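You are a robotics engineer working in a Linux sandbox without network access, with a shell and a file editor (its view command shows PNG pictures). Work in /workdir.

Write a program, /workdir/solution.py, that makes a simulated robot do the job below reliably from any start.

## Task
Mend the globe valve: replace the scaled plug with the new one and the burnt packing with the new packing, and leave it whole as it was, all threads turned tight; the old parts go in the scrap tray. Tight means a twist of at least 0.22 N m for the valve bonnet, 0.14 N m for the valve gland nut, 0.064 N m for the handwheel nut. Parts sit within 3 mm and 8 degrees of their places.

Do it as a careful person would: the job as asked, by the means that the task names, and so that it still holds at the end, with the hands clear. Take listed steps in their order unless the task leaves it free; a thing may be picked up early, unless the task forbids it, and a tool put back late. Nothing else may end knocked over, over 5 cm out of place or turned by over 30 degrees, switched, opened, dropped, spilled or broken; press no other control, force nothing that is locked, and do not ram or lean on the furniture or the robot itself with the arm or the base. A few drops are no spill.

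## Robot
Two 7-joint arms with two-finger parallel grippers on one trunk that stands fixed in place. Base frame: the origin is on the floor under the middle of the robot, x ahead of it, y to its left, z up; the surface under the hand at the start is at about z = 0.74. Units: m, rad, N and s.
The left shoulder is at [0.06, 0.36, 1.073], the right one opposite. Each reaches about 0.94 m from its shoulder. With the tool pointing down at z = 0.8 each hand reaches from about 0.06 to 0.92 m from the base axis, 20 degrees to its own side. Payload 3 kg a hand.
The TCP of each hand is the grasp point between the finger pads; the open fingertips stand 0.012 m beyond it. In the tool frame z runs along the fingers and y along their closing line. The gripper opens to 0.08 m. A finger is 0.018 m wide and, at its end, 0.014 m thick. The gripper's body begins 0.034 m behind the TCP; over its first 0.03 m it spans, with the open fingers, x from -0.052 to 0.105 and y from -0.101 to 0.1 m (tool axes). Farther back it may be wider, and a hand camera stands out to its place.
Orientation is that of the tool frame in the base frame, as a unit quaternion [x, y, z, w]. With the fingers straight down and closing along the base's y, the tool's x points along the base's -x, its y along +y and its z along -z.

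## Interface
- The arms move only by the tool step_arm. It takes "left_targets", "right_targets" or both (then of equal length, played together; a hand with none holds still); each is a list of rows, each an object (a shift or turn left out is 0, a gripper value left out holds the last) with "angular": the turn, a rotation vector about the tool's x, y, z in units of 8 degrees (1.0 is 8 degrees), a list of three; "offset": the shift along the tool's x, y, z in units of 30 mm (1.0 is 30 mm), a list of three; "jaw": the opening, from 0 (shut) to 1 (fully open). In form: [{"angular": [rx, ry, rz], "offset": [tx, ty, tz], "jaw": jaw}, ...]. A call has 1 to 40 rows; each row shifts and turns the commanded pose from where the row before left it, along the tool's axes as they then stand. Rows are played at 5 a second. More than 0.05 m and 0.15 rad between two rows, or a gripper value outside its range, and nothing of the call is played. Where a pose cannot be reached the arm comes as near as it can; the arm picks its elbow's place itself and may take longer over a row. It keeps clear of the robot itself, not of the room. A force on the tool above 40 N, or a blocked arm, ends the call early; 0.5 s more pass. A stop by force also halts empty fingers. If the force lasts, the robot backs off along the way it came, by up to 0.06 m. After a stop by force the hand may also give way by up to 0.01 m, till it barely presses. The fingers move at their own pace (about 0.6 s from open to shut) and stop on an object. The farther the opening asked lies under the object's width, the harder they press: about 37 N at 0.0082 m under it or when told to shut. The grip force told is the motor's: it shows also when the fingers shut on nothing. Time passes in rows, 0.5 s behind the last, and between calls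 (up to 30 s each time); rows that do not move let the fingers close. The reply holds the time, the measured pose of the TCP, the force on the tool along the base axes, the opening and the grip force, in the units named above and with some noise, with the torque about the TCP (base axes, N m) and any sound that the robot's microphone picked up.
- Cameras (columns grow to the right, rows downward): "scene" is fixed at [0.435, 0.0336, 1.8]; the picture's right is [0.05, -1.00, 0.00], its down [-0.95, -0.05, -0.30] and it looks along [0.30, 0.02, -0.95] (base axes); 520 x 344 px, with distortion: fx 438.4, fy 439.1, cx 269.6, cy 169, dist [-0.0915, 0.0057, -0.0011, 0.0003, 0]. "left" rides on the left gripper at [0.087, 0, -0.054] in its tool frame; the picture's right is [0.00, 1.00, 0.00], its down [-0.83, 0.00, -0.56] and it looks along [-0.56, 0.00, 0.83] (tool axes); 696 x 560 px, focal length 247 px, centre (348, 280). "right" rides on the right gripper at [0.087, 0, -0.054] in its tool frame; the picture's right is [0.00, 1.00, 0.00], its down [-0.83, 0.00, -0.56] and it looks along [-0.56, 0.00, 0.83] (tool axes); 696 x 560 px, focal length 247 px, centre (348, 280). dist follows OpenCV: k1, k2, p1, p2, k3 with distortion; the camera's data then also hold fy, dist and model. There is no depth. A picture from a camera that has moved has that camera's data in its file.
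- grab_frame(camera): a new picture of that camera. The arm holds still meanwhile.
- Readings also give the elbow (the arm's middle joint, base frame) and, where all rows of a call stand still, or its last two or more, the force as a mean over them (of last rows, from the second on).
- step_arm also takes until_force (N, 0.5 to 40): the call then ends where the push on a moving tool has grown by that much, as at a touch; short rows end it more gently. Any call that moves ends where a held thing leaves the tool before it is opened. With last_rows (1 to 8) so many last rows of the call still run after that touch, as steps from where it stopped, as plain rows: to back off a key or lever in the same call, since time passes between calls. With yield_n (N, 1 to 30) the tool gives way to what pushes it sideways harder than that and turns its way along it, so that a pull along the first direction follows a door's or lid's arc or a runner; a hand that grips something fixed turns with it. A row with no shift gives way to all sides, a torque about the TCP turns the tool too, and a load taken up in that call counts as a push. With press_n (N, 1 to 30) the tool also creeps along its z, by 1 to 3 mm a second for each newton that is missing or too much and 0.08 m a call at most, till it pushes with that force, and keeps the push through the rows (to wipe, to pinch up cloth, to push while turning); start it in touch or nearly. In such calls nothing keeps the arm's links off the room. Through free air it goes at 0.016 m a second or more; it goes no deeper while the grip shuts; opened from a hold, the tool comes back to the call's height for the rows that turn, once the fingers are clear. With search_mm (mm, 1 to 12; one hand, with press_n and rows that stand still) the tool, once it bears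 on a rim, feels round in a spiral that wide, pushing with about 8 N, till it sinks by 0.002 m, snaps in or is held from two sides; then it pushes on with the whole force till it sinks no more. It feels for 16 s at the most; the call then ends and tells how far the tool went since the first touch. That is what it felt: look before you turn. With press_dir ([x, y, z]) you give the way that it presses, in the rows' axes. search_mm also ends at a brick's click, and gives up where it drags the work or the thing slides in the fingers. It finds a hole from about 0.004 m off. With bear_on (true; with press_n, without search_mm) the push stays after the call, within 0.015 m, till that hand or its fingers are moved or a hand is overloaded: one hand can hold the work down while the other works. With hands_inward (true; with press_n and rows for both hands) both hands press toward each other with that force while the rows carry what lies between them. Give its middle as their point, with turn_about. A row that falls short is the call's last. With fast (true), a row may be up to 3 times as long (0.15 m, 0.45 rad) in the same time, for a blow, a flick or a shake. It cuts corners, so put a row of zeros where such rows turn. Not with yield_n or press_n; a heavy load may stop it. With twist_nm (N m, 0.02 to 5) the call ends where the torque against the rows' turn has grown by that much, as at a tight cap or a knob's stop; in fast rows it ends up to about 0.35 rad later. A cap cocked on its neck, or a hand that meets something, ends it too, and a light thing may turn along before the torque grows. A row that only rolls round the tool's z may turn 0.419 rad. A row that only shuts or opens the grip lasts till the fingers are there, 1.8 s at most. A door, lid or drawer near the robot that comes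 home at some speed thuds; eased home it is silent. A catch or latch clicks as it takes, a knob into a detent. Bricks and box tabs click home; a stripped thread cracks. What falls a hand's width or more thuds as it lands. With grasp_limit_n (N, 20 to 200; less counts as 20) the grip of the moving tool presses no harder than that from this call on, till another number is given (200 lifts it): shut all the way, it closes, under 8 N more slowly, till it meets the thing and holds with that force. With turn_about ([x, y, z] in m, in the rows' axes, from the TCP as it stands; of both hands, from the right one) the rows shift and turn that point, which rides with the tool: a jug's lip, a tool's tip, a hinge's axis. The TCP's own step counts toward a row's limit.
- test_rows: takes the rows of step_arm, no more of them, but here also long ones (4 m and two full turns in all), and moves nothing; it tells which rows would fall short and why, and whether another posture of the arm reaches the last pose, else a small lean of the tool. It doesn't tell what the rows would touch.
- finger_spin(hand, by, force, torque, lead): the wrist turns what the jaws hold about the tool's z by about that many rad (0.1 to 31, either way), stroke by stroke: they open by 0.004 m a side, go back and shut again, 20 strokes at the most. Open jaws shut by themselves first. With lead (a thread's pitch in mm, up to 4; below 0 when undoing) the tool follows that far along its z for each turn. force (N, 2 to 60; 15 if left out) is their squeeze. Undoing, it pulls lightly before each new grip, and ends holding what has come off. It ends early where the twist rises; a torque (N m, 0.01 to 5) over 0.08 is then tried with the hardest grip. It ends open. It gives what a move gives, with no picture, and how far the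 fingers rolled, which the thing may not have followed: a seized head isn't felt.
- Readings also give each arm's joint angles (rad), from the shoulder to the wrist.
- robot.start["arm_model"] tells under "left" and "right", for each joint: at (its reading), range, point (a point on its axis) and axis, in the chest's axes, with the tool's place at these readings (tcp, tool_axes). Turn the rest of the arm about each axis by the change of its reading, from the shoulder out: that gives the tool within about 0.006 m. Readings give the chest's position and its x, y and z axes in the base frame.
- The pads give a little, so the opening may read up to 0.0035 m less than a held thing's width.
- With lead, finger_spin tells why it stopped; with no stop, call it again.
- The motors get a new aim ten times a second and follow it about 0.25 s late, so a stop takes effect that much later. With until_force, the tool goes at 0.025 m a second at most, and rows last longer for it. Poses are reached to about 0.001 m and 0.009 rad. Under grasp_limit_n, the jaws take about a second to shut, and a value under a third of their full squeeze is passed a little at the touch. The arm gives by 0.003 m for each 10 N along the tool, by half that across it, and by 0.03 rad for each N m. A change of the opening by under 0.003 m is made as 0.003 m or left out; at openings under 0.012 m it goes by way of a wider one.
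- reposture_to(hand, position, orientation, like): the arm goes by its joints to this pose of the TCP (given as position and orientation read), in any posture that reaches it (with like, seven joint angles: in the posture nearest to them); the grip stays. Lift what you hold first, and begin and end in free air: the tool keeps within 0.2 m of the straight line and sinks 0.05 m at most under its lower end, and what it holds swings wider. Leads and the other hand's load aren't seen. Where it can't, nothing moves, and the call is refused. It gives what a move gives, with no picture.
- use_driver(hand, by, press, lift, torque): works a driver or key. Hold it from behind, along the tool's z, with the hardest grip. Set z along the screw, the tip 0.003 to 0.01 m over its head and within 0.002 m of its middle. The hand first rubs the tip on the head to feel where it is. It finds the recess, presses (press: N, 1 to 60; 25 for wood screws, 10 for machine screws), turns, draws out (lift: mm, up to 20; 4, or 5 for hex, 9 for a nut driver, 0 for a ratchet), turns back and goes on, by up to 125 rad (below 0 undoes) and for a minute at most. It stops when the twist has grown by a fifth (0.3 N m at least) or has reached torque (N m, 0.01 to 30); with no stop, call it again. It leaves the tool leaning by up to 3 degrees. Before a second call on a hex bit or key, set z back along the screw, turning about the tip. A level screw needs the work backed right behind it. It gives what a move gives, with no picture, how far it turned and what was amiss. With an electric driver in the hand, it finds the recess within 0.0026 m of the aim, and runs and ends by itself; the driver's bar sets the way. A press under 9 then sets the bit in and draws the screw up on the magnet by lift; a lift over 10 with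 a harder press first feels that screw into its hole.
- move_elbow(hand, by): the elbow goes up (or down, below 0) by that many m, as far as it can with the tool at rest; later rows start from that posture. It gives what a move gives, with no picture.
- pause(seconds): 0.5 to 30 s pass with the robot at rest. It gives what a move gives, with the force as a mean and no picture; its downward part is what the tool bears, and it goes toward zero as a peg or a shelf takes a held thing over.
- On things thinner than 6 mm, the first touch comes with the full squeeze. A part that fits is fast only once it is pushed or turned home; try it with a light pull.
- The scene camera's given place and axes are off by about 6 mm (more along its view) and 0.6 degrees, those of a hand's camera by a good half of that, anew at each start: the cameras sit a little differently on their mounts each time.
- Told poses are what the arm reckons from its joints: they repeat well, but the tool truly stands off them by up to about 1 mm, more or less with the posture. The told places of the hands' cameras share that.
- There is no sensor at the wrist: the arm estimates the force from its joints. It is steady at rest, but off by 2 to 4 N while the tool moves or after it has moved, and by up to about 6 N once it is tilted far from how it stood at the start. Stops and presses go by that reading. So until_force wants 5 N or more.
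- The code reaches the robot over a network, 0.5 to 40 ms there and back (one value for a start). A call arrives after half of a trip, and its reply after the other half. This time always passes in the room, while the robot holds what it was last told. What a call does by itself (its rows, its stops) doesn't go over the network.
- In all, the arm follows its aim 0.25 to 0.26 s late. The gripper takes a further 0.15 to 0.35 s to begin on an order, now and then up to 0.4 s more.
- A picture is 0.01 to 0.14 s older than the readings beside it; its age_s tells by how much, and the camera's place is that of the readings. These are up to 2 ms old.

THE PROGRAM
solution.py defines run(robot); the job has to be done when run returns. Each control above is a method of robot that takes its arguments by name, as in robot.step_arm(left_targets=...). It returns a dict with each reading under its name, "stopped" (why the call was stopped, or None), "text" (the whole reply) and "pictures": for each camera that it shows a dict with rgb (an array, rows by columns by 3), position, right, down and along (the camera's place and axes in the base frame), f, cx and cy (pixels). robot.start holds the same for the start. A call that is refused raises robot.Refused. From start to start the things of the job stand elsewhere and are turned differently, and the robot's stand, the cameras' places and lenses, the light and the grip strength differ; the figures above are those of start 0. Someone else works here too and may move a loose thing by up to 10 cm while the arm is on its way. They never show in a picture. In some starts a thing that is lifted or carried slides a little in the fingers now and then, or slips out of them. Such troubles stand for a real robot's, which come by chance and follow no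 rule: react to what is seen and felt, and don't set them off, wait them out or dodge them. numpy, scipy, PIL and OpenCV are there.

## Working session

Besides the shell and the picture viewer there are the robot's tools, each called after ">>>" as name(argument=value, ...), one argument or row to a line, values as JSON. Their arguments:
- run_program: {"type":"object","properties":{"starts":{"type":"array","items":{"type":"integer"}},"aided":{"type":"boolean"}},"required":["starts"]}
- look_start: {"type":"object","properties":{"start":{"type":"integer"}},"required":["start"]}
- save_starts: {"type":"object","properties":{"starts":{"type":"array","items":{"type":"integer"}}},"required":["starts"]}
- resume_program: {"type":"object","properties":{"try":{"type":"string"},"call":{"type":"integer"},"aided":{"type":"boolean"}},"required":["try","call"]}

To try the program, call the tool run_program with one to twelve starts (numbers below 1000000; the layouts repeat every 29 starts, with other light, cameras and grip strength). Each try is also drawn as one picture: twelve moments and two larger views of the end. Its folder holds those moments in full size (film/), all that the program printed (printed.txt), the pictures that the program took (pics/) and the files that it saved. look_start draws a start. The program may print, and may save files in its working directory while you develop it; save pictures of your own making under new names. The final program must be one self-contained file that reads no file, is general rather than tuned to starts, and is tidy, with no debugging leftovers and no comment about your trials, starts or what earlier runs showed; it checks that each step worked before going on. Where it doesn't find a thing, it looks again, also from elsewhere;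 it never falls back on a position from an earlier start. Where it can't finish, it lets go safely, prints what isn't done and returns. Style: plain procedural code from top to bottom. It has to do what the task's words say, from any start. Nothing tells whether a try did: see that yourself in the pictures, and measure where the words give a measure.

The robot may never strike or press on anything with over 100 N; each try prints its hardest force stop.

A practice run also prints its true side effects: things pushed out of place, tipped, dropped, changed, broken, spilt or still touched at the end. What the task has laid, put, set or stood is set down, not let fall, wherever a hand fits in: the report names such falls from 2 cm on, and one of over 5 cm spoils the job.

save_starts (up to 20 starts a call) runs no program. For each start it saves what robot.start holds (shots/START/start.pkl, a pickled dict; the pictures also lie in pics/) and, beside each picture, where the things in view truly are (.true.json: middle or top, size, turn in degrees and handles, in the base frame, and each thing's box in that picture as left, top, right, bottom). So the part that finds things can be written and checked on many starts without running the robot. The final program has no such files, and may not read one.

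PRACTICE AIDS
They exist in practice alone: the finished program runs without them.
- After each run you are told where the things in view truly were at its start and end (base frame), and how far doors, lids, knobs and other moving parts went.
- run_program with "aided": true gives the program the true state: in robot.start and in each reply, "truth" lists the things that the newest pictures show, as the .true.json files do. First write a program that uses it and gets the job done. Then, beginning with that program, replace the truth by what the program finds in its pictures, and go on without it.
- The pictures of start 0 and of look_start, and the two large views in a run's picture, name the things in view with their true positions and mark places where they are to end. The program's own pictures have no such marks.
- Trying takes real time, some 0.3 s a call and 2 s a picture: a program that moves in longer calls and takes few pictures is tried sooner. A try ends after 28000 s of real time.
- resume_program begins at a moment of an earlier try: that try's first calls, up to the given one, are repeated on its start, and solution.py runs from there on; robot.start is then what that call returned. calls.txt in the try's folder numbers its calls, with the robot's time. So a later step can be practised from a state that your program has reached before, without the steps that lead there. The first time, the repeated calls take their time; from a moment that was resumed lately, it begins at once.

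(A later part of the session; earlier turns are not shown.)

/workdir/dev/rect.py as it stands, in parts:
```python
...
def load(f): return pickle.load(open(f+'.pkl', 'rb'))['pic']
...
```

```bash
mkdir -p /workdir/src; cd /workdir/src; cat > a_head.py <<'E'
"""Mends a globe valve: strips it, swaps its plug and packing, and builds it up again."""
import cv2
import numpy as np
from scipy.spatial.transform import Rotation

TABLE = 0.74
SIDE = {'left': 1, 'right': -1}
OTHER = {'left': 'right', 'right': 'left'}
UP = np.array([0.0, 0.0, 1.0])
DOWN = np.diag([-1.0, 1.0, -1.0])
TURN = 2 * np.pi
TRAVEL = TABLE + 0.23
REACH = 0.79
FINGERTIP = 0.012

# Metres. grip: the TCP over the part's foot; seat: the foot over the table in the whole valve.
PARTS = {
    'nut': dict(tall=0.013, wide=0.017, jaws=0.016, grip=0.0145, seat=0.169),
    'wheel': dict(tall=0.014, wide=0.056, jaws=0.0535, grip=0.013, seat=0.155),
    'gland': dict(tall=0.032, wide=0.029, jaws=0.0288, grip=0.033, seat=0.112),
    'follower': dict(tall=0.009, wide=0.017, jaws=0.0166, grip=0.0135, seat=0.131),
    'old packing': dict(tall=0.011, wide=0.017, jaws=0.0166, grip=0.0135, seat=0.120),
    'new packing': dict(tall=0.011, wide=0.017, jaws=0.0166, grip=0.0135, seat=0.120),
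    'bonnet': dict(tall=0.048, wide=0.042, jaws=0.028, grip=0.040, seat=0.072),
    'spindle': dict(tall=0.0915, wide=0.042, jaws=0.0099, grip=0.065, seat=0.084),
    'old plug': dict(tall=0.050, wide=0.021, jaws=0.0112, grip=0.047, seat=0.048),
    'new plug': dict(tall=0.050, wide=0.021, jaws=0.0112, grip=0.047, seat=0.048),
}
# Turns of each thread and its pitch.
THREADS = {'nut': (6, 0.0008), 'gland': (3, 0.0015), 'bonnet': (4, 0.0015)}
SPINDLE_TIP = 0.1755
LOWEST_OVER_SPINDLE = SPINDLE_TIP - 0.032

link = {}       # the robot and its newest readings
aim = {}        # hand: pose as x, y, z, yaw and the two parts of its lean
command = {}    # hand: position and axes that the robot has been told to hold
held = {}       # hand: name, foot and axes of the part in the tool's frame
loose = {}      # name: foot and axes of a part that is off the valve
fitted = {}     # name: height of the foot over the table, for parts on the valve
scene = {}      # valve, tray, board and leaflet


class Setback(Exception):
    """A step did not work."""


class Slip(Setback):
    """A part left the fingers."""
E
cat > b_motion.py <<'E'


# ---------------------------------------------------------------- poses and motion

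def spin(angle):
    return Rotation.from_rotvec([0, 0, angle]).as_matrix()


def heading(angle):
    return np.array([np.cos(angle), np.sin(angle), 0.0])


def make_pose(point, yaw, tilt=0.0, toward=None):
    """Tool pose with this yaw, its fingers tilted from straight down toward a direction."""
    toward = yaw if toward is None else toward
    return np.array([*point, yaw, tilt * np.sin(toward), -tilt * np.cos(toward)])


def axes_of(pose):
    return Rotation.from_rotvec([pose[4], pose[5], 0]).as_matrix() @ spin(pose[3]) @ DOWN


def swing(start, end):
    """The shortest turn from one direction to another, as a rotation vector."""
    normal = np.cross(start, end)
    size = np.linalg.norm(normal)
    return normal / max(size, 1e-12) * np.arctan2(size, start @ end)


def pose_of(point, axes, near_yaw):
    lean = swing(-UP, axes[:, 2])
    flat = Rotation.from_rotvec(-lean).as_matrix() @ axes @ DOWN
    yaw = near_yaw + wrap(np.arctan2(flat[1, 0], flat[0, 0]) - near_yaw)
    return np.array([*point, yaw, lean[0], lean[1]])


def wrap(angle, period=TURN):
    return (angle + period / 2) % period - period / 2


def shifted(pose, by):
    return np.array([*(pose[:3] + by), *pose[3:]])


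def at_height(pose, z):
    return shifted(pose, UP * (z - pose[2]))


def reading(hand, name):
    return link['readings'][f'{hand}_{name}']


def tool(hand):
    return np.array(reading(hand, 'position')), Rotation.from_quat(reading(hand, 'orientation')).as_matrix()


def from_shoulder(hand, point):
    return np.asarray(point)[:2] - link['shoulder'][hand][:2]


def bearing(hand, point):
    x, y = from_shoulder(hand, point)
    return np.arctan2(y, x)


def distance(hand, point):
    return np.linalg.norm(from_shoulder(hand, point))


def mid_yaw(hand, point):
    """The yaw at which the wrist's last joint stands in the middle of its range."""
    return bearing(hand, point) + SIDE[hand] * np.mean(link['roll range'][hand])


def call(control, **arguments):
    try:
        reply = getattr(link['robot'], control)(**arguments)
    except link['robot'].Refused as refusal:
        raise Setback(f'{control} was refused: {refusal}')
    if 'time' in reply:
        link['readings'] = reply
    return reply


def adopt_measured(hand):
    point, axes = tool(hand)
    aim[hand] = pose_of(point, axes, aim[hand][3])
    command[hand] = point, axes


def plan(hand, poses, step, turn):
    """Rows through the poses, rounded as the robot rounds them, and where they end."""
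    last, (point, axes), rows = aim[hand], command[hand], []
    for pose in poses:
        change = pose - last
        count = int(np.ceil(max(np.linalg.norm(change[:3]) / step, np.linalg.norm(change[3:]) / turn, 1) - 1e-6))
        for k in range(1, count + 1):
            between = last + change * k / count
            offset = np.round(axes.T @ (between[:3] - point), 4)
            angular = np.round(Rotation.from_matrix(axes.T @ axes_of(between)).as_rotvec(), 3)
            point, axes = point + axes @ offset, axes @ Rotation.from_rotvec(angular).as_matrix()
            rows.append({'offset': (offset / 0.03).tolist(), 'angular': (angular / np.radians(8)).tolist()})
        last = pose
    return rows, (point, axes)


def reachable(hand, *poses):
    rows, _ = plan(hand, poses, 0.25, 0.5)
    try:
        return 'fall short' not in call('test_rows', **{hand + '_targets': rows[:40]})['text']
    except Setback:
        return False


def jaw_row(opening):
    return {'jaw': float(np.clip(opening / 0.08, 0, 1))}


def play(hand, rows, **options):
    """Plays rows. True if a touch that was asked for ended them; any other stop is a setback."""
    for first in range(0, len(rows), 40):
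        reply = call('step_arm', **{hand + '_targets': rows[first:first + 40]}, **options)
        stopped = reply['stopped'] or ''
        short = 'out of reach' in reply['text']
        if stopped or short:
            break
    if short or (stopped and "row's line" not in reply['text']):
        adopt_measured(hand)
    if hand in held and reading(hand, 'opening') < 0.4 * PARTS[held[hand]['name']]['jaws']:
        adopt_measured(hand)
        name = held.pop(hand)['name']
        loose[name] = {'foot': np.array([*aim[hand][:2], TABLE]), 'axes': np.eye(3), 'lost': True}
        raise Slip(f'the {name} slipped out of the fingers')
    if short or (stopped and 'until_force' not in options):
        raise Setback(f'the {hand} arm did not get through: {stopped or "out of reach"}')
    return bool(stopped)


def move(hand, *poses, step=0.045, turn=0.13, before=(), after=(), opening=None, **options):
    rows, command[hand] = plan(hand, poses, step, turn)
    aim[hand] = poses[-1]
    if opening is not None:
        rows[0].update(jaw_row(opening))
    return play(hand, [*before, *rows, *after], **options)


def glide(hand, pose, opening=None):
    """A move through free air; it also trims away drift between the plan and the readings."""
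    rolling = abs(pose[3] - aim[hand][3]) > 0.6
    step = 0.045 if hand in held else 0.06
    move(hand, pose, step=step, turn=0.3 if rolling else 0.18, opening=opening, fast=True)
    (point, axes), (seen_point, seen_axes) = command[hand], tool(hand)
    error = Rotation.from_matrix(seen_axes @ axes.T).as_rotvec()
    command[hand] = point + 0.1 * (seen_point - point), Rotation.from_rotvec(0.1 * error).as_matrix() @ axes


def feel(hand, pose, force=6, step=0.002):
    """Goes slowly and straight to a pose. True if it touched something on the way."""
    start = aim[hand]
    way = (pose - start)[:3] / max(np.linalg.norm((pose - start)[:3]), 1e-9)
    touched = move(hand, pose, step=step, until_force=force)
    if touched and aim[hand] is pose:
        back = way * (way @ (tool(hand)[0] - pose[:3]))
        aim[hand] = shifted(pose, back)
        command[hand] = command[hand][0] + back, command[hand][1]
    return touched


def set_jaws(hand, opening):
    play(hand, [jaw_row(opening)])
    return reading(hand, 'opening')


def rise(hand):
    if aim[hand][2] < TRAVEL - 0.03:
        glide(hand, at_height(aim[hand], TRAVEL))


def travel(hand, pose, opening=None):
    """Up, across and down to a pose, with the other arm out of the way."""
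    if not link['holding'] == OTHER[hand]:
        go_home(OTHER[hand])
    link['home'].discard(hand)
    rise(hand)
    glide(hand, at_height(pose, max(pose[2], TRAVEL)), opening)
    if pose[2] < TRAVEL - 1e-4:
        glide(hand, pose)


def go_home(hand):
    if hand not in link['home']:
        rise(hand)
        point = link['shoulder'][hand] + [0.36, 0.04 * SIDE[hand], 0.03]
        glide(hand, at_height(aim[hand], max(aim[hand][2], TRAVEL + 0.06)))
        glide(hand, make_pose(point, 0.0))
        link['home'].add(hand)
E
cat > c_room.py <<'E'


# ---------------------------------------------------------------- room for the hand

def box_points(xs, ys, zs, spacing=0.012):
    grid = [np.linspace(a, b, int(abs(b - a) / spacing) + 2) for a, b in (xs, ys, zs)]
    return np.stack(np.meshgrid(*grid), -1).reshape(-1, 3)


HAND_BODY = np.vstack([
    box_points((-0.02, 0.02), (-0.10, 0.10), (-0.10, -0.034)),
    box_points((-0.052, -0.028), (-0.03, 0.03), (-0.078, -0.042)),
    box_points((0.074, 0.108), (-0.022, 0.022), (-0.08, -0.047)),
    box_points((0.02, 0.074), (-0.022, 0.022), (-0.08, -0.062)),
    box_points((-0.045, 0.045), (-0.045, 0.045), (-0.26, -0.10), 0.02),
])


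def finger_points(opening):
    pad = box_points((-0.009, 0.009), (0, 0.014), (-0.006, FINGERTIP), 0.007)
    bar = box_points((-0.009, 0.009), (0.004, 0.016), (-0.034, -0.006), 0.007)
    bar[:, 1] -= 0.7 * (bar[:, 2] + 0.006)
    finger = np.vstack([pad, bar]) + [0, opening / 2, 0]
    return np.vstack([finger, finger * [1, -1, 1]])


def box_gap(points, middle, yaw, size, top):
    local = (points - [*middle[:2], 0]) @ spin(yaw)
    beyond = np.column_stack([np.abs(local[:, :2]) - np.array(size) / 2, points[:, 2] - top])
    return np.linalg.norm(np.maximum(beyond, 0), axis=1) + np.minimum(beyond.max(1), 0)


def rod_gap(points, foot, axis, length, radius):
    along = (points - foot) @ axis
    across = np.linalg.norm(points - foot - np.outer(along, axis), axis=1)
    beyond = np.column_stack([across - radius, np.abs(along - length / 2) - length / 2])
    return np.linalg.norm(np.maximum(beyond, 0), axis=1) + np.minimum(beyond.max(1), 0)


def gap(points, skip=(), flat_things=True):
    """Distance of each point from the nearest known thing on the table."""
    valve, yaw = scene['valve'], scene['valve yaw']
    gaps = [box_gap(points, valve, yaw, (0.09, 0.14), TABLE + 0.018),
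            box_gap(points, valve, yaw, (0.076, 0.116), TABLE + 0.066),
            rod_gap(points, valve, UP, 0.082, 0.025)]
    gaps += [rod_gap(points, valve + UP * z, UP, PARTS[name]['tall'], PARTS[name]['wide'] / 2)
             for name, z in fitted.items()]
    gaps += [rod_gap(points, part['foot'], part['axes'][:, 2], PARTS[name]['tall'], PARTS[name]['wide'] / 2)
             for name, part in loose.items() if name not in skip and not part.get('lost')]
    if 'leaflet' in scene:
        middle, yaw, width = scene['leaflet']
        local = (points - middle) @ spin(yaw)
        gaps.append(np.maximum(0.38 * local[:, 2] - 0.92 * local[:, 0], np.abs(local[:, 1]) - width / 2))
    if flat_things:
        gaps += [box_gap(points, *scene[name], TABLE + 0.022) for name in ('board', 'tray') if name in scene]
    return np.min(gaps, 0)


def room(pose, opening, skip=()):
    """How much room the hand has at a pose and on its way down to it."""
    axes = axes_of(pose)
    body = HAND_BODY @ axes.T + pose[:3]
    fingers = finger_points(opening) @ axes.T + pose[:3]
    least = min(body[:, 2].min() - TABLE + 0.004, gap(body).min(), gap(fingers, skip, False).min() + 0.004)
    return min(least, gap(np.vstack([body, fingers]) + UP * 0.06).min() + 0.004)


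def free_spot(hands, margin=0.06):
    """A bare place in front of the valve that these hands reach."""
    valve = scene['valve']
    spots = box_points((-0.29, -0.13), (-0.3, 0.3), (0, 0), 0.01)[::2] + valve
    spots[:, 2] = TABLE
    cost = np.linalg.norm(spots - valve, axis=1) + 10 * np.maximum(margin - gap(spots), 0) + 5 * cluttered(spots)
    for hand in hands:
        away = np.linalg.norm(spots[:, :2] - link['shoulder'][hand][:2], axis=1)
        cost += 0.3 * np.abs(away - 0.5) + 20 * np.maximum(away - 0.72, 0) + 20 * np.maximum(0.36 - away, 0)
    return spots[np.argmin(cost)]
E
cat > e_handle.py <<'E'


# ---------------------------------------------------------------- picking up and setting down

def clearing(name):
    """The opening with which the fingers pass round a part."""
    return min(PARTS[name]['jaws'] + 0.018, 0.08)


def close_on(hand, name, foot, axes):
    """Shuts the fingers and notes how the part sits in them."""
    opening = set_jaws(hand, 0)
    if abs(opening - PARTS[name]['jaws']) > 0.0035:
        set_jaws(hand, clearing(name))
        raise Setback(f'the fingers shut to {1000 * opening:.1f} mm, which is not the {name}')
    point, tool_axes = tool(hand)
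    inside = tool_axes.T @ (foot - point) * [1, 0, 1]
    held[hand] = {'name': name, 'foot': inside, 'axes': tool_axes.T @ axes}
    loose.pop(name, None)
    fitted.pop(name, None)


def held_foot(hand):
    point, axes = tool(hand)
    return point + axes @ held[hand]['foot']


def let_go(hand):
    """Opens the fingers and returns the part's name, foot and axes."""
    foot, axes = held_foot(hand), tool(hand)[1] @ held[hand]['axes']
    name = held.pop(hand)['name']
    set_jaws(hand, clearing(name))
    return name, foot, axes


def carrying_pose(hand, foot, yaw):
    """The pose with about this yaw that has the held part upright on that foot."""
    axes = spin(yaw) @ DOWN
    axes = Rotation.from_rotvec(swing(axes @ held[hand]['axes'][:, 2], UP)).as_matrix() @ axes
    return pose_of(foot - axes @ held[hand]['foot'], axes, yaw)


def first_reachable(hand, choices):
    """Of (cost, pose) pairs, the cheapest pose that the arm can get to from above."""
    for _, pose in sorted(choices, key=lambda choice: choice[0])[:14]:
        high = max(aim[hand][2], TRAVEL)
        if reachable(hand, at_height(aim[hand], high), at_height(pose, TRAVEL), pose):
            return pose
    return None


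def wrist_in_reach(hand, pose):
    fingers = axes_of(pose)[:, 2]
    wrist = pose[:3] - 0.207 * fingers - link['shoulder'][hand]
    along = wrist @ fingers
    return np.hypot(np.sqrt(wrist @ wrist - along ** 2) - 0.088, along) < REACH - 0.08


def lowest_finger(pose):
    """How far the fingertips reach below the TCP."""
    return -(finger_points(0) @ axes_of(pose).T)[:, 2].min()


def grasp_choices(hand, name, tilts, avoid=()):
    """Poses for taking an upright part from above, with their costs."""
    foot, choices = loose[name]['foot'], []
    for yaw in mid_yaw(hand, foot) + np.radians(np.arange(-150, 151, 15)):
        for tilt in tilts:
            toward = bearing(hand, foot)
            outward = np.cos(yaw - toward)
            if (tilt and abs(outward) < 0.8) or any(abs(wrap(yaw - bad, np.pi)) < 0.6 for bad in avoid):
                continue
            pose = make_pose(foot, yaw, tilt * np.sign(outward))
            height = max(PARTS[name]['grip'], lowest_finger(pose) + 0.001)
            pose = shifted(pose, UP * height - 0.006 * axes_of(pose)[:, 2] * [1, 1, 0])
            space = room(pose, clearing(name), [name])
            if space > 0.004 and wrist_in_reach(hand, pose) and wrist_in_reach(hand, at_height(pose, TRAVEL)):
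                choices.append((0.2 * abs(yaw - toward) + 3 * tilt - 60 * min(space, 0.025), pose))
    return choices


def pick_up(hand, name, pose):
    """Takes a loose part with a pose planned for where it was last seen."""
    planned = loose[name]['foot']
    travel(hand, at_height(pose, pose[2] + 0.05), clearing(name))
    if not see_loose(hand, name):
        loose[name]['lost'] = True
        raise Setback(f'the {name} is not where it was')
    part = loose[name]
    if np.linalg.norm(part['foot'] - planned) > 0.015:
        raise Setback(f'the {name} has moved')
    pose = shifted(pose, part['foot'] - planned)
    glide(hand, shifted(pose, UP * (PARTS[name]['tall'] / 4 + 0.014)))
    floor = part['foot'][2] + lowest_finger(pose)
    if pose[2] < floor + 0.003:
        feel(hand, at_height(pose, floor - 0.004))
        blocked = aim[hand][2] > floor + 0.004
        part['foot'] = part['foot'] + UP * (0 if blocked else tool(hand)[0][2] - floor)
        move(hand, shifted(aim[hand], UP * 0.0012))
    else:
        blocked = feel(hand, pose, step=0.004)
    if blocked:
        part.setdefault('avoid', []).append(pose[3])
        raise Setback(f'something is in the way of the fingers at the {name}')
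    close_on(hand, name, part['foot'], part['axes'])
    glide(hand, shifted(aim[hand], UP * 0.03))


def set_down(hand, spot):
    """Stands the held part on a spot of the table or the tray."""
    name, choices = held[hand]['name'], []
    for yaw in mid_yaw(hand, spot) + np.radians(np.arange(-150, 151, 15)):
        pose = carrying_pose(hand, spot, yaw)
        if wrist_in_reach(hand, pose):
            cost = 0.2 * abs(yaw - bearing(hand, spot)) - 60 * min(room(pose, clearing(name)), 0.025)
            choices.append((cost, pose))
    pose = first_reachable(hand, choices)
    if pose is None:
        raise Setback(f'no way to set the {name} down')
    lower_and_release(hand, at_height(pose, max(pose[2], spot[2] + lowest_finger(pose))), spot[2])


def lower_and_release(hand, pose, floor):
    hang = 0.03 if held[hand]['name'] == 'spindle' else 0.0
    travel(hand, shifted(pose, UP * (0.012 + hang)))
    feel(hand, shifted(pose, -UP * 0.006))
    name, foot, axes = let_go(hand)
    loose[name] = {'foot': np.array([*foot[:2], floor]), 'axes': axes}
    glide(hand, shifted(aim[hand], UP * 0.05))
    if not see_loose(hand, name):
        loose[name]['lost'] = True


def fetch(name, hands):
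    """Gets a loose part upright into one of these hands, by way of a nearer spot if need be."""
    for _ in range(7):
        try:
            if name not in loose or loose[name].get('lost'):
                search(name)
            part = loose[name]
            nearest = sorted(SIDE, key=lambda hand: distance(hand, part['foot']))
            options = [(hand, [0.0]) for hand in hands] + [(hand, np.radians([0, 8, 16, 22, 27])) for hand in nearest]
            for rank, (hand, tilts) in enumerate(options):
                choices = grasp_choices(hand, name, tilts, part.get('avoid', ()))
                if choices:
                    go_home(OTHER[hand])
                    pose = first_reachable(hand, choices)
                    if pose is not None:
                        break
            else:
                part['lost'] = True
                raise Setback(f'no way to take hold of the {name}')
            pick_up(hand, name, pose)
            if rank < len(hands):
                return hand
            set_down(hand, free_spot({hand, hands[0]}))
        except Setback as setback:
            print(f'Again: {setback}')
            make_safe()
    raise Setback(f'the {name} could not be picked up')


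def make_safe():
    """Sets down whatever is held and lifts the hands clear."""
    for hand in SIDE:
        if hand in held:
            set_down(hand, free_spot([hand]))
        elif link['holding'] != hand and hand not in link['home']:
            if reading(hand, 'finger_force') > 5:
                set_jaws(hand, reading(hand, 'opening') + 0.016)
            rise(hand)
E
cat > f_valve.py <<'E'


# ---------------------------------------------------------------- work on the valve

def on_axis(height):
    return scene['valve'] + UP * height


def valve_hands():
    """The hands that reach the valve with the tool upright, the right one first."""
    hands = [hand for hand in ('right', 'left') if distance(hand, scene['valve']) < REACH - 0.005]
    return hands or [min(SIDE, key=lambda hand: distance(hand, scene['valve']))]


def over_valve(hand, height, yaw=None, opening=None):
    """Brings the hand over the valve and finds the valve's axis afresh."""
    yaw = bearing(hand, scene['valve']) if yaw is None else yaw
    travel(hand, make_pose(on_axis(height), yaw), opening)
    see_valve(hand)


def hold_wheel(hand):
    """Grips the handwheel from the side, so that the spindle cannot turn."""
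    yaw = scene['valve yaw'] - SIDE[hand] * np.radians(80)
    pose = make_pose(on_axis(0.158) - 0.003 * heading(yaw), yaw, np.radians(84))
    above = shifted(pose, UP * 0.05 - 0.03 * heading(yaw))
    travel(hand, at_height(above, TRAVEL + 0.06), 0.08)
    glide(hand, above)
    see_valve(hand)
    pose[:3] = on_axis(0.158) - 0.003 * heading(yaw)
    glide(hand, shifted(pose, UP * 0.02))
    if feel(hand, pose, force=10, step=0.004):
        raise Setback('something is in the way of the hand that holds the wheel')
    link['holding'] = hand
    if abs(set_jaws(hand, 0) - PARTS['wheel']['jaws']) > 0.004:
        raise Setback('the wheel is not in the fingers')


def release_wheel():
    hand, link['holding'] = link['holding'], None
    if hand:
        set_jaws(hand, 0.08)
        glide(hand, shifted(aim[hand], UP * 0.03 - 0.07 * heading(aim[hand][3])))
        go_home(hand)


def stroke_ends(hand):
    """The smallest and the greatest yaw that the wrist's last joint allows here."""
    now = reading(hand, 'joint angles')[6]
    low, high = link['roll range'][hand]
    return sorted(aim[hand][3] + SIDE[hand] * (angle - now) for angle in (low + 0.3, high - 0.3))


def roll_poses(hand, start, end, height, climb):
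    return [make_pose(on_axis(height + climb * k), start + (end - start) * k) for k in (0, 1)]


def orbit_poses(hand, start, end, height, climb):
    """The tilted hand circles the bonnet's neck, with the spindle between its palm and its camera."""
    poses = []
    for k in np.linspace(0, 1, int(np.ceil(abs(end - start) / 0.26)) + 1):
        toward = start + (end - start) * k
        point = on_axis(height + climb * k) - 0.003 * heading(toward)
        poses.append(make_pose(point, toward - SIDE[hand] * np.pi, np.radians(38), toward))
    return poses


def unscrew(hand, name, poses_for, start, end):
    """Turns a part, stroke by stroke, till it follows a light pull. It ends in the fingers."""
    turns, pitch = THREADS[name]
    height, turned = fitted[name] + PARTS[name]['grip'], 0.0
    shut, wide = jaw_row(0), jaw_row(PARTS[name]['jaws'] + 0.012)
    set_jaws(hand, 0)
    while turned < 2 * turns:
        if abs(reading(hand, 'opening') - PARTS[name]['jaws']) > 0.0035:
            raise Setback(f'the fingers are not on the {name}')
        share = (end - start) / TURN
        climb = pitch * min(share, max(turns - turned, 0))
        poses = poses_for(hand, start, end, height, climb)
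        move(hand, *poses[1:], turn=0.2 if turned == 0 else 0.4, fast=True)
        turned, height = turned + share, height + climb
        fitted[name] = height - PARTS[name]['grip']
        if turned > 0.85 * turns:
            before = tool(hand)[0][2]
            move(hand, shifted(poses[-1], UP * 0.0045), step=0.0023)
            if tool(hand)[0][2] - before > 0.003:
                return
            move(hand, poses[-1])
        move(hand, *poses_for(hand, end, start, height, 0)[1:], turn=0.42, before=[wide], after=[shut], fast=True)
    raise Setback(f'the {name} does not come off its thread')


def descend_on(hand, name, yaw, lowest=0.0):
    """Brings the open fingers down round a part on the valve."""
    height = max(fitted[name] + PARTS[name]['grip'], lowest)
    top = max(z + PARTS[part]['tall'] for part, z in fitted.items())
    over_valve(hand, top + 0.03, yaw, clearing(name))
    glide(hand, make_pose(on_axis(height + 0.012), aim[hand][3]))
    if feel(hand, make_pose(on_axis(height), aim[hand][3]), force=8, step=0.004):
        if aim[hand][2] > on_axis(height)[2] + 0.002:
            raise Setback(f'something is in the way of the fingers at the {name}')


def draw_off(hand):
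    """Lifts the held part straight up till it is clear of the valve."""
    top = max([z + PARTS[name]['tall'] for name, z in fitted.items()] + [0.082])
    hang = 0.025 if held[hand]['name'] == 'spindle' else 0.0
    lift = on_axis(top + 0.006 + hang)[2] - held_foot(hand)[2]
    if feel(hand, shifted(aim[hand], UP * max(lift, 0.005)), force=14, step=0.005):
        name, foot, _ = let_go(hand)
        fitted[name] = foot[2] - scene['valve'][2]
        raise Setback(f'the {name} is caught on the valve')


def unscrew_from_above(hand, name):
    yaw = mid_yaw(hand, scene['valve']) - 2.3
    descend_on(hand, name, yaw)
    start, end = stroke_ends(hand)
    unscrew(hand, name, roll_poses, yaw, end)
    close_on(hand, name, on_axis(fitted[name] + 0.0045), np.eye(3))
    draw_off(hand)


def lift_off(hand, name):
    descend_on(hand, name, None, LOWEST_OVER_SPINDLE if 'spindle' in fitted else 0.0)
    close_on(hand, name, on_axis(fitted[name]), spin(scene['wheel yaw'] if name == 'wheel' else 0))
    if name == 'spindle':
        del fitted['bonnet']
    draw_off(hand)


def unscrew_bonnet(hand):
    """Undoes the bonnet and leaves it resting on its thread."""
    height = fitted['bonnet'] + PARTS['bonnet']['grip']
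    over_valve(hand, SPINDLE_TIP + 0.03, None, 0.046)
    ahead = bearing(hand, scene['valve'])
    for reach_round in np.radians([100, 90, 80, 70, 60]):
        start, end = sorted([ahead + SIDE[hand] * reach_round, ahead - SIDE[hand] * np.radians(10)])
        poses = orbit_poses(hand, start, end, height, 0)
        behind = shifted(poses[0], -0.04 * heading(start) + UP * 0.01)
        if reachable(hand, at_height(behind, TRAVEL), behind, *poses):
            break
    travel(hand, behind)
    glide(hand, shifted(poses[0], -0.012 * heading(start)))
    if feel(hand, poses[0], force=8, step=0.004):
        raise Setback('something is in the way of the fingers at the bonnet')
    unscrew(hand, 'bonnet', orbit_poses, start, end)
    feel(hand, shifted(aim[hand], -UP * 0.008))
    set_jaws(hand, 0.046)
    glide(hand, shifted(aim[hand], -0.04 * heading(end) + UP * 0.01))
    turns, pitch = THREADS['bonnet']
    for name in ('bonnet', 'old packing'):
        fitted[name] = PARTS[name]['seat'] + turns * pitch


def lower_onto(hand, rest, mouth, yaw=None):
    """Lowers the held part onto the valve till its foot is at the rest height; it stays in the fingers."""
    name = held[hand]['name']
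    yaw = bearing(hand, scene['valve']) if yaw is None else yaw
    travel(hand, carrying_pose(hand, on_axis(mouth + 0.02), yaw))
    see_valve(hand)
    see_held(hand)
    goal = carrying_pose(hand, on_axis(rest - 0.003), yaw)
    if 'spindle' in fitted:
        goal[2] = max(goal[2], on_axis(LOWEST_OVER_SPINDLE)[2])
    glide(hand, carrying_pose(hand, on_axis(mouth + 0.005), yaw))
    for nudge in [0, 1, 2, 3, 4, 5, 6]:
        aside = 0.0012 * heading(yaw + TURN * [0, 0, 3, 1.5, 4.5, 0.7, 3.7][nudge] / 6) * (nudge > 0)
        if nudge:
            move(hand, at_height(shifted(goal, aside), aim[hand][2] + 0.003), step=0.004)
        touched = feel(hand, shifted(goal, aside), step=0.003)
        if not touched or held_foot(hand)[2] < on_axis(rest + 0.003)[2]:
            return
    raise Setback(f'the {name} does not go onto the valve')


def put_on(hand, rest, mouth, yaw=None):
    lower_onto(hand, rest, mouth, yaw)
    name, _, _ = let_go(hand)
    fitted[name] = rest


def screw_down(hand, name, turns, pitch):
    """Runs the held part down its thread to a little short of its seat."""
    start, end = stroke_ends(hand)[0], aim[hand][3]
    height = tool(hand)[0][2] - scene['valve'][2] - 0.0008
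    shut, wide = jaw_row(0), jaw_row(PARTS[name]['jaws'] + 0.012)
    fitted[name] = held_foot(hand)[2] - scene['valve'][2]
    del held[hand]
    left = turns - 0.15
    while True:
        share = min((end - start) / TURN, left)
        move(hand, roll_poses(hand, end, end - share * TURN, height, -pitch * share)[1], turn=0.4, fast=True)
        left, height = left - share, height - pitch * share
        if left < 0.01:
            break
        move(hand, make_pose(on_axis(height), end), turn=0.42, before=[wide], after=[shut], fast=True)
    move(hand, make_pose(on_axis(height), (start + end) / 2), turn=0.42, before=[wide], fast=True)


def tighten(hand, name, torque):
    """Twists a part on till it stands still under the torque."""
    for _ in range(6):
        reply = call('finger_spin', hand=hand, by=7, force=30, torque=torque, lead=1000 * THREADS[name][1])
        adopt_measured(hand)
        if 'torque asked' in reply['text'] and rolled(reply['text']) < 0.1:
            fitted[name] = PARTS[name]['seat']
            return
    raise Setback(f'the {name} does not get tight')


def rolled(text):
    return abs(float(text.split('fingers rolled')[1].strip(': ').split()[0].strip(',;')))


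def square_spindle(hand):
    """Turns the spindle's square in line with the valve by pinching it between the flat pads."""
    yaw = scene['valve yaw']
    over_valve(hand, SPINDLE_TIP + 0.03, yaw, 0.022)
    glide(hand, make_pose(on_axis(0.1695), yaw))
    for twist in (0.5, -0.5, 0.25):
        if set_jaws(hand, 0) < 0.0083:
            move(hand, make_pose(on_axis(0.1695), yaw), after=[jaw_row(0.022)])
            return
        move(hand, make_pose(on_axis(0.1695), yaw + twist), before=[jaw_row(0.022)])
    raise Setback('the square of the spindle does not line up')
E
cat > g_job.py <<'E'


# ---------------------------------------------------------------- the job

def park(hand):
    set_down(hand, free_spot([hand]))


def scrap(name, end):
    """Takes an old part off the valve and sets it down in one end of the tray."""
    middle, yaw, _ = scene['tray']
    spot = middle + 0.02 * end * heading(yaw) + UP * 0.004
    carriers = [hand for hand in ('right', 'left') if distance(hand, spot) < REACH]
    hand = ([hand for hand in valve_hands() if hand in carriers] + valve_hands())[0]
    lift_off(hand, name)
    if hand not in carriers:
        set_down(hand, free_spot(SIDE))
        hand = fetch(name, carriers)
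    set_down(hand, spot)


def mend(main):
    lifted = THREADS['bonnet'][0] * THREADS['bonnet'][1]
    seat = {name: part['seat'] for name, part in PARTS.items()}
    hold_wheel(OTHER[main])
    unscrew_from_above(main, 'nut')
    park(main)
    release_wheel()
    lift_off(main, 'wheel')
    park(main)
    unscrew_from_above(main, 'gland')
    park(main)
    lift_off(main, 'follower')
    park(main)
    unscrew_bonnet(main)
    scrap('old packing', 1)
    lift_off(main, 'spindle')
    park(main)
    scrap('old plug', -1)

    hand = fetch('new plug', valve_hands())
    put_on(hand, seat['new plug'], 0.082)
    hand = fetch('spindle', [main])
    put_on(hand, seat['spindle'], 0.098 + 0.02)
    fitted['bonnet'] = seat['bonnet'] + lifted
    hand = fetch('new packing', valve_hands())
    put_on(hand, seat['new packing'] + lifted, SPINDLE_TIP)
    hand = fetch('follower', [main])
    put_on(hand, seat['follower'] + lifted, SPINDLE_TIP)
    hand = fetch('gland', [main])
    lower_onto(hand, seat['gland'] + 0.0113, SPINDLE_TIP, mid_yaw(hand, scene['valve']) + 2.3)
    screw_down(hand, 'gland', 7, 0.0015)
    tighten(hand, 'gland', 0.33)
    for name in ('bonnet', 'new packing', 'follower'):
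        fitted[name] = seat[name]
    square_spindle(main)
    hand = fetch('wheel', [main])
    spokes = DOWN @ held[hand]['axes'][:, 0]
    yaw = scene['wheel yaw'] - np.arctan2(spokes[1], spokes[0])
    ahead = bearing(hand, scene['valve'])
    put_on(hand, seat['wheel'], SPINDLE_TIP, ahead + wrap(yaw - ahead, np.pi / 2))
    hold_wheel(OTHER[main])
    hand = fetch('nut', [main])
    lower_onto(hand, seat['nut'] + 0.006, SPINDLE_TIP, mid_yaw(hand, scene['valve']) + 2.3)
    screw_down(hand, 'nut', 6, 0.0008)
    tighten(hand, 'nut', 0.13)
    rise(hand)
    go_home(hand)
    release_wheel()


def run(robot):
    start = robot.start
    chest, chest_axes = np.array(start['chest position']), np.array(start['chest axes'])
    link.update(robot=robot, readings=start, home=set(), holding=None)
    link['shoulder'] = {hand: chest + start['arm_model'][hand]['point'][0] @ chest_axes for hand in SIDE}
    link['roll range'] = {hand: start['arm_model'][hand]['range'][6] for hand in SIDE}
    for hand in SIDE:
        aim[hand] = np.zeros(6)
        adopt_measured(hand)
    fitted.update({name: part['seat'] for name, part in PARTS.items() if 'new' not in name})
    try:
        survey()
        mend(valve_hands()[0])
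    except Setback as setback:
        print(f'Not done: {setback}')
E
cat > d_truth.py <<'E'


# ---- perception by truth (development only)
NAMES = {'nut': 'handwheel nut', 'wheel': 'red handwheel', 'gland': 'valve gland nut', 'follower': 'follower', 'old packing': 'burnt packing',
         'new packing': 'new packing', 'bonnet': 'valve bonnet', 'spindle': 'valve spindle', 'old plug': 'scaled plug', 'new plug': 'new plug'}
def tr(name):
    key = NAMES.get(name, name)
    for n, t in KNOWN.items():
        if key in n and (name != 'wheel' or 'nut' not in n): return t
def tfoot(name):
    t = tr(name); return np.array([*t['centre'][:2], t['foot_top_z'][0]])
def cluttered(spots): return np.zeros(len(spots))
def look(hand, tag=''):
    return call('grab_frame', camera=hand)
def survey():
    for hand in SIDE:
        s = SIDE[hand]
        link['home'].discard(hand)
        glide(hand, make_pose([0.52, 0.22 * s, 1.04], 0.0)); TAG[0] = 'survey'; look(hand)
    scene['valve'] = np.array([*tr('wheel')['centre'][:2], TABLE]); scene['valve yaw'] = 0.0; scene['wheel yaw'] = 0.0
    for hand, pts in (('left', [(-0.2, 0.3), (0.0, 0.33), (-0.05, 0.12)]), ('right', [(-0.2, -0.2), (-0.03, -0.2)])):
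        go_home(OTHER[hand])
        for d in pts:
            p = scene['valve'] + [*d, 0.25]
            if distance(hand, p) > 0.76: p[0] -= distance(hand, p) - 0.75
            travel(hand, make_pose(p, 0.0)); look(hand)
    for n, k in (('tray', 'scrap tray'), ('board', 'spares board')):
        t = tr(k); scene[n] = (np.array([*t['centre'][:2], TABLE]), np.radians(t['yaw']), t['size'][:2])
    scene['leaflet'] = (scene['valve'] + [0.16, 0, 0], 0.0, 0.46)
    for n in ('new plug', 'new packing'):
        loose[n] = {'foot': tfoot(n), 'axes': np.eye(3)}
def see_valve(hand):
    TAG[0] = 'valve'; look(hand)
    t = tr('valve body')
    scene['valve'] = np.array([*t['centre'][:2], TABLE]) + NOISE * heading(RNG.uniform(0, TURN))
    scene['valve yaw'] = np.radians(t['yaw'] + 90)
def see_loose(hand, name):
    TAG[0] = 'loose ' + name; look(hand)
    t = tr(name)
    if 10 < t['tilt'] < 170: log('@@ lying', name, t)
    loose[name].update(foot=tfoot(name), axes=spin(np.radians(t['yaw'] + 90)), lost=False)
    return True
def see_held(hand):
    n = held[hand]['name']
    p, R = tool(hand)
    log('@@ held', n, (1000 * held[hand]['foot']).round(1), (1000 * R.T @ (tfoot(n) - p)).round(1), tr(n)['tilt'])
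def search(name):
    loose[name] = {'foot': tfoot(name), 'axes': np.eye(3)}
E
cat > z_dev.py <<'E'


# ---- development hooks
import builtins, pickle, time, json, os, traceback, functools
from PIL import Image
np.set_printoptions(precision=4, suppress=True, linewidth=220)
LOG = open('log.txt', 'a')
def log(*a): builtins.print(*a, file=LOG, flush=True)
def print(*a): log('!!', *a); builtins.print(*a)
KNOWN, TAG, COUNT, DEPTH = {}, [''], [0], [0]
CFG = json.load(open('/workdir/dev/cfg.json'))
NOISE = CFG.get('noise', 0); RNG = np.random.default_rng(1)
_call = call
def call(control, **a):
    if COUNT[0] == 0:
        for t in link['robot'].start.get('truth', []): KNOWN[t['name']] = t
    r = _call(control, **a); COUNT[0] += 1
    for t in r.get('truth', []): KNOWN[t['name']] = t
    ind = ' ' * DEPTH[0]
    if control == 'test_rows':
        if 'fall short' in r['text']: log(ind, f'#{COUNT[0]} test', r['text'][:150])
        return r
    h = a.get('hand') or a.get('camera') or ('left' if 'left_targets' in a else 'right')
    if control == 'grab_frame':
        pic = r['pictures'][h]; n = f'p{COUNT[0]:04d}'
        cv2.imwrite(n + '.png', pic['rgb'][..., ::-1])
        st = {k: v for k, v in r.items() if k not in ('pictures', 'text')}
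        pickle.dump(dict(pic={k: v for k, v in pic.items() if k != 'rgb'}, state=st, hand=h, tag=TAG[0], known=dict(KNOWN), held=held, loose=loose, fitted=fitted,
                         scene={k: v for k, v in scene.items() if k != 'bare'}), open(n + '.pkl', 'wb'))
        log(ind, f'#{COUNT[0]} [{r["time"]:.0f}] pic {h} {TAG[0]}')
        return r
    p, R = tool(h)
    o = {k: v for k, v in a.items() if 'targets' not in k and k not in ('hand', 'fast')}
    rows = a.get(h + '_targets', [])
    log(ind, f"#{COUNT[0]} [{r['time']:.0f}] {h[0]} {control[:4]} n={len(rows)} {o or ''} p={p} yaw={np.degrees(aim[h][3]):.0f} t={np.degrees(np.hypot(*aim[h][4:])):.0f} d={((p-aim[h][:3])*1000).round(1)} F={r[h+'_contact_force']} Mz={r[h+'_moment'][2]} w={r[h+'_opening']} q7={r[h+'_joint angles'][6]}")
    for l in r['text'].split('\n'):
        if not l.startswith(('time', 'left_', 'right_', 'chest', 'left joints', 'right joints', 'stops so far')): log(ind, '     |', l.replace("the force on the tool changed by as much as was asked; the commanded pose now lies on the row's line, as far along as the tool got", 'touch'))
    return r
def traced(f):
    @functools.wraps(f)
    def g(*a, **k):
        log(' ' * DEPTH[0] + '>', f.__name__, *[x for x in a if isinstance(x, (str, float, int, list))], f"t={link['readings']['time']:.0f}")
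        DEPTH[0] += 1
        try: return f(*a, **k)
        except Setback as e: log(' ' * DEPTH[0] + '< Setback', f.__name__, e); raise
        finally: DEPTH[0] -= 1
    return g
for _n in 'survey hold_wheel release_wheel unscrew unscrew_bonnet unscrew_from_above lift_off draw_off set_down fetch pick_up lower_onto screw_down tighten square_spindle search make_safe stand_up'.split():
    if _n in globals(): globals()[_n] = traced(globals()[_n])
_run = run
def run(robot):
    try: _run(robot)
    except Exception: log(traceback.format_exc()); builtins.print(traceback.format_exc()[-600:])
    try:
        TAG[0] = 'end'; h = valve_hands()[0]
        if not held and not link['holding']:
            travel(h, make_pose(scene['valve'] + [-0.12, -0.08, 0.27], 0.0)); call('grab_frame', camera=h)
    except Exception: log(traceback.format_exc())
    for n, t in KNOWN.items():
        if 'centre' in t: log('END', n, t['centre'], t['yaw'], t['tilt'])
E
cd ..; echo '{"noise": 0}' > dev/cfg.json; cat src/a_head.py src/b_motion.py src/c_room.py src/d_truth.py src/e_handle.py src/f_valve.py src/g_job.py src/z_dev.py > solution.py; python -c "import ast;ast.parse(open('solution.py').read())"; grep -h "^ *T " runs/022_start1/log.txt runs/017_start1/*.txt runs/016_start1/*.txt | awk '{print $2,$3,$4}' | sed 's/\[.*//' | sort | uniq; grep -h -A3 "rolled" runs/026_start1/log.txt | head -12 | cut -c1-250
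```

```text
burnt packing 
gland follower 
globe valve body
new packing 
new plug 
scaled plug 
valve bonnet 
valve gland nut
valve spindle 
     | fingers rolled: 10.14
     | strokes: 7
     | stopped: the twist at the wrist rose to the torque asked for
     T valve spindle [0.631, -0.02, 0.87] [0.018, 0.018, 0.092] -94.0 0 [0.824, 0.916]
--
     | fingers rolled: 0.017
     | strokes: 2
     | stopped: the twist at the wrist rose to the torque asked for
     T valve spindle [0.631, -0.02, 0.87] [0.018, 0.018, 0.092] -94.0 0 [0.824, 0.916]
--
     | fingers rolled: 0.0
     | strokes: 2
```

>>> run_program(
  starts=[1,3,18,2],
  aided=true,
)

```text
start 1: the program ran to its end; ended at 1 s after 2 calls; force stops 0; side effects: none; picture: runs/029_start1/film.png
truly, at the start (base frame, m): new plug middle [0.574, 0.22, 0.774], turned 75.0 degrees; new packing middle [0.648, 0.367, 0.745], turned 31.0 degrees; red handwheel middle [0.635, -0.02, 0.9], turned -90.0 degrees; wheel washer middle [0.635, -0.02, 0.907], turned -90.0 degrees; valve bonnet middle [0.635, -0.02, 0.836], turned -90.0 degrees; valve gland nut middle [0.635, -0.02, 0.868], turned -90.0 degrees; handwheel nut middle [0.635, -0.02, 0.916], turned -90.0 degrees; globe scrap top [0.661, -0.273, 0.744], turned -114.0 degrees; scrap tray middle [0.661, -0.273, 0.751], turned -114.0 degrees; valve spares board middle [0.622, 0.217, 0.75], turned -85.0 degrees; globe valve body middle [0.635, -0.02, 0.781], turned -90.0 degrees
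truly, at the end (base frame, m): new plug middle [0.574, 0.22, 0.774], turned 75.0 degrees; new packing middle [0.648, 0.367, 0.745], turned 31.0 degrees; red handwheel middle [0.635, -0.02, 0.9], turned -90.0 degrees; wheel washer middle [0.635, -0.02, 0.907], turned -90.0 degrees; valve bonnet middle [0.635, -0.02, 0.836], turned -90.0 degrees; valve gland nut middle [0.635, -0.02, 0.868], turned -90.0 degrees; handwheel nut middle [0.635, -0.02, 0.916], turned -90.0 degrees; globe scrap top [0.661, -0.273, 0.744], turned -114.0 degrees; valve spares board middle [0.622, 0.217, 0.75], turned -85.0 degrees; globe valve body middle [0.635, -0.02, 0.781], turned -90.0 degrees; scrap tray middle [0.661, -0.273, 0.751], turned -114.0 degrees
n.py", line 849, in run
    survey()
    ~~~~~~^^
  File "solution.py", line 896, in g
    try: return f(*a, **k)
                ~^^^^^^^^^
  File "solution.py", line 340, in survey
    glide(hand, make_pose([0.52, 0.22 * s, 1.04], 0.0)); TAG[0] = 'survey'; look(hand)
                                                                            ~~~~^^^^^^
  File "solution.py", line 335, in look
    return call('grab_frame', camera=hand)
  File "solution.py", line 882, in call
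    log(ind, f'#{COUNT[0]} [{r["time"]:.0f}] pic {h} {TAG[0]}')
                             ~^^^^^^^^
KeyError: 'time'

start 3: the program ran to its end; ended at 1 s after 2 calls; force stops 0; side effects: none; picture: runs/029_start3/film.png
truly, at the start (base frame, m): new plug middle [0.679, 0.36, 0.774], turned 156.0 degrees; new packing middle [0.908, 0.369, 0.745], turned 25.0 degrees; red handwheel middle [0.735, 0.08, 0.9], turned -90.0 degrees; wheel washer middle [0.735, 0.08, 0.907], turned -90.0 degrees; valve bonnet middle [0.735, 0.08, 0.836], turned -90.0 degrees; valve gland nut middle [0.735, 0.08, 0.868], turned -90.0 degrees; handwheel nut middle [0.735, 0.08, 0.916], turned -90.0 degrees; globe scrap top [0.745, -0.167, 0.744], turned -54.0 degrees; scrap tray middle [0.745, -0.167, 0.751], turned -54.0 degrees
truly, at the end (base frame, m): new plug middle [0.679, 0.36, 0.774], turned 156.0 degrees; new packing middle [0.908, 0.369, 0.745], turned 25.0 degrees; red handwheel middle [0.735, 0.08, 0.9], turned -90.0 degrees; wheel washer middle [0.735, 0.08, 0.907], turned -90.0 degrees; valve bonnet middle [0.735, 0.08, 0.836], turned -90.0 degrees; valve gland nut middle [0.735, 0.08, 0.868], turned -90.0 degrees; handwheel nut middle [0.735, 0.08, 0.916], turned -90.0 degrees; globe scrap top [0.745, -0.167, 0.744], turned -54.0 degrees; valve spares board middle [0.727, 0.316, 0.75], turned -95.0 degrees; globe valve body middle [0.735, 0.08, 0.781], turned -90.0 degrees; scrap tray middle [0.745, -0.167, 0.751], turned -54.0 degrees
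n.py", line 849, in run
    survey()
    ~~~~~~^^
  File "solution.py", line 896, in g
    try: return f(*a, **k)
                ~^^^^^^^^^
  File "solution.py", line 340, in survey
    glide(hand, make_pose([0.52, 0.22 * s, 1.04], 0.0)); TAG[0] = 'survey'; look(hand)
                                                                            ~~~~^^^^^^
  File "solution.py", line 335, in look
    return call('grab_frame', camera=hand)
  File "solution.py", line 882, in call
    log(ind, f'#{COUNT[0]} [{r["time"]:.0f}] pic {h} {TAG[0]}')
                             ~^^^^^^^^
KeyError: 'time'

start 18: the program ran to its end; ended at 1 s after 2 calls; force stops 0; side effects: none; picture: runs/029_start18/film.png
truly, at the start (base frame, m): new plug middle [0.831, 0.306, 0.765], turned -101.0 degrees; new packing middle [0.84, 0.29, 0.745], turned 157.0 degrees; red handwheel middle [0.785, -0.07, 0.9], turned -90.0 degrees; wheel washer middle [0.785, -0.07, 0.907], turned -90.0 degrees; valve bonnet middle [0.785, -0.07, 0.836], turned -90.0 degrees; valve gland nut middle [0.785, -0.07, 0.868], turned -90.0 degrees; handwheel nut middle [0.785, -0.07, 0.916], turned -90.0 degrees; globe scrap top [0.753, -0.339, 0.744], turned -79.0 degrees; valve spares board middle [0.793, 0.173, 0.75], turned -86.0 degrees; scrap tray middle [0.753, -0.339, 0.751], turned -79.0 degrees
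truly, at the end (base frame, m): new plug middle [0.831, 0.306, 0.765], turned -101.0 degrees; new packing middle [0.84, 0.29, 0.745], turned 157.0 degrees; red handwheel middle [0.785, -0.07, 0.9], turned -90.0 degrees; wheel washer middle [0.785, -0.07, 0.907], turned -90.0 degrees; valve bonnet middle [0.785, -0.07, 0.836], turned -90.0 degrees; valve gland nut middle [0.785, -0.07, 0.868], turned -90.0 degrees; handwheel nut middle [0.785, -0.07, 0.916], turned -90.0 degrees; globe scrap top [0.753, -0.339, 0.744], turned -79.0 degrees; valve spares board middle [0.793, 0.173, 0.75], turned -86.0 degrees; scrap tray middle [0.753, -0.339, 0.751], turned -79.0 degrees
n.py", line 849, in run
    survey()
    ~~~~~~^^
  File "solution.py", line 896, in g
    try: return f(*a, **k)
                ~^^^^^^^^^
  File "solution.py", line 340, in survey
    glide(hand, make_pose([0.52, 0.22 * s, 1.04], 0.0)); TAG[0] = 'survey'; look(hand)
                                                                            ~~~~^^^^^^
  File "solution.py", line 335, in look
    return call('grab_frame', camera=hand)
  File "solution.py", line 882, in call
    log(ind, f'#{COUNT[0]} [{r["time"]:.0f}] pic {h} {TAG[0]}')
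                             ~^^^^^^^^
KeyError: 'time'

start 2: the program ran to its end; ended at 2 s after 2 calls; force stops 0; side effects: none; picture: runs/029_start2/film.png
truly, at the start (base frame, m): new plug middle [0.761, 0.09, 0.765], turned -78.0 degrees; new packing middle [0.726, 0.356, 0.754], turned 167.0 degrees; valve spindle middle [0.635, 0.03, 0.87], turned -90.0 degrees; red handwheel middle [0.635, 0.03, 0.9], turned -90.0 degrees; wheel washer middle [0.635, 0.03, 0.907], turned -90.0 degrees; valve bonnet middle [0.635, 0.03, 0.836], turned -90.0 degrees; valve gland nut middle [0.635, 0.03, 0.868], turned -90.0 degrees; handwheel nut middle [0.635, 0.03, 0.916], turned -90.0 degrees; globe scrap top [0.659, -0.198, 0.744], turned -100.0 degrees; scrap tray middle [0.659, -0.198, 0.751], turned -100.0 degrees; globe valve body middle [0.635, 0.03, 0.781], turned -90.0 degrees; valve spares board middle [0.644, 0.311, 0.75], turned -74.0 degrees
truly, at the end (base frame, m): new plug middle [0.761, 0.09, 0.765], turned -78.0 degrees; new packing middle [0.726, 0.356, 0.754], turned 167.0 degrees; valve spindle middle [0.635, 0.03, 0.87], turned -90.0 degrees; red handwheel middle [0.635, 0.03, 0.9], turned -90.0 degrees; wheel washer middle [0.635, 0.03, 0.907], turned -90.0 degrees; valve bonnet middle [0.635, 0.03, 0.836], turned -90.0 degrees; valve gland nut middle [0.635, 0.03, 0.868], turned -90.0 degrees; handwheel nut middle [0.635, 0.03, 0.916], turned -90.0 degrees; globe scrap top [0.659, -0.198, 0.744], turned -100.0 degrees; valve spares board middle [0.644, 0.311, 0.75], turned -74.0 degrees; globe valve body middle [0.635, 0.03, 0.781], turned -90.0 degrees; scrap tray middle [0.659, -0.198, 0.751], turned -100.0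 degrees
n.py", line 849, in run
    survey()
    ~~~~~~^^
  File "solution.py", line 896, in g
    try: return f(*a, **k)
                ~^^^^^^^^^
  File "solution.py", line 340, in survey
    glide(hand, make_pose([0.52, 0.22 * s, 1.04], 0.0)); TAG[0] = 'survey'; look(hand)
                                                                            ~~~~^^^^^^
  File "solution.py", line 335, in look
    return call('grab_frame', camera=hand)
  File "solution.py", line 882, in call
    log(ind, f'#{COUNT[0]} [{r["time"]:.0f}] pic {h} {TAG[0]}')
                             ~^^^^^^^^
KeyError: 'time'
```

```bash
cd /workdir; for d in runs/029_*; do echo == $d; grep -n "Setback\|!!\|Error\|@@" $d/log.txt | head -20 | cut -c1-200; done
```

```text
== runs/029_start1
21:KeyError: 'time'
30:KeyError: 'valve'
== runs/029_start18
21:KeyError: 'time'
30:KeyError: 'valve'
== runs/029_start2
21:KeyError: 'time'
30:KeyError: 'valve'
== runs/029_start3
21:KeyError: 'time'
30:KeyError: 'valve'
```

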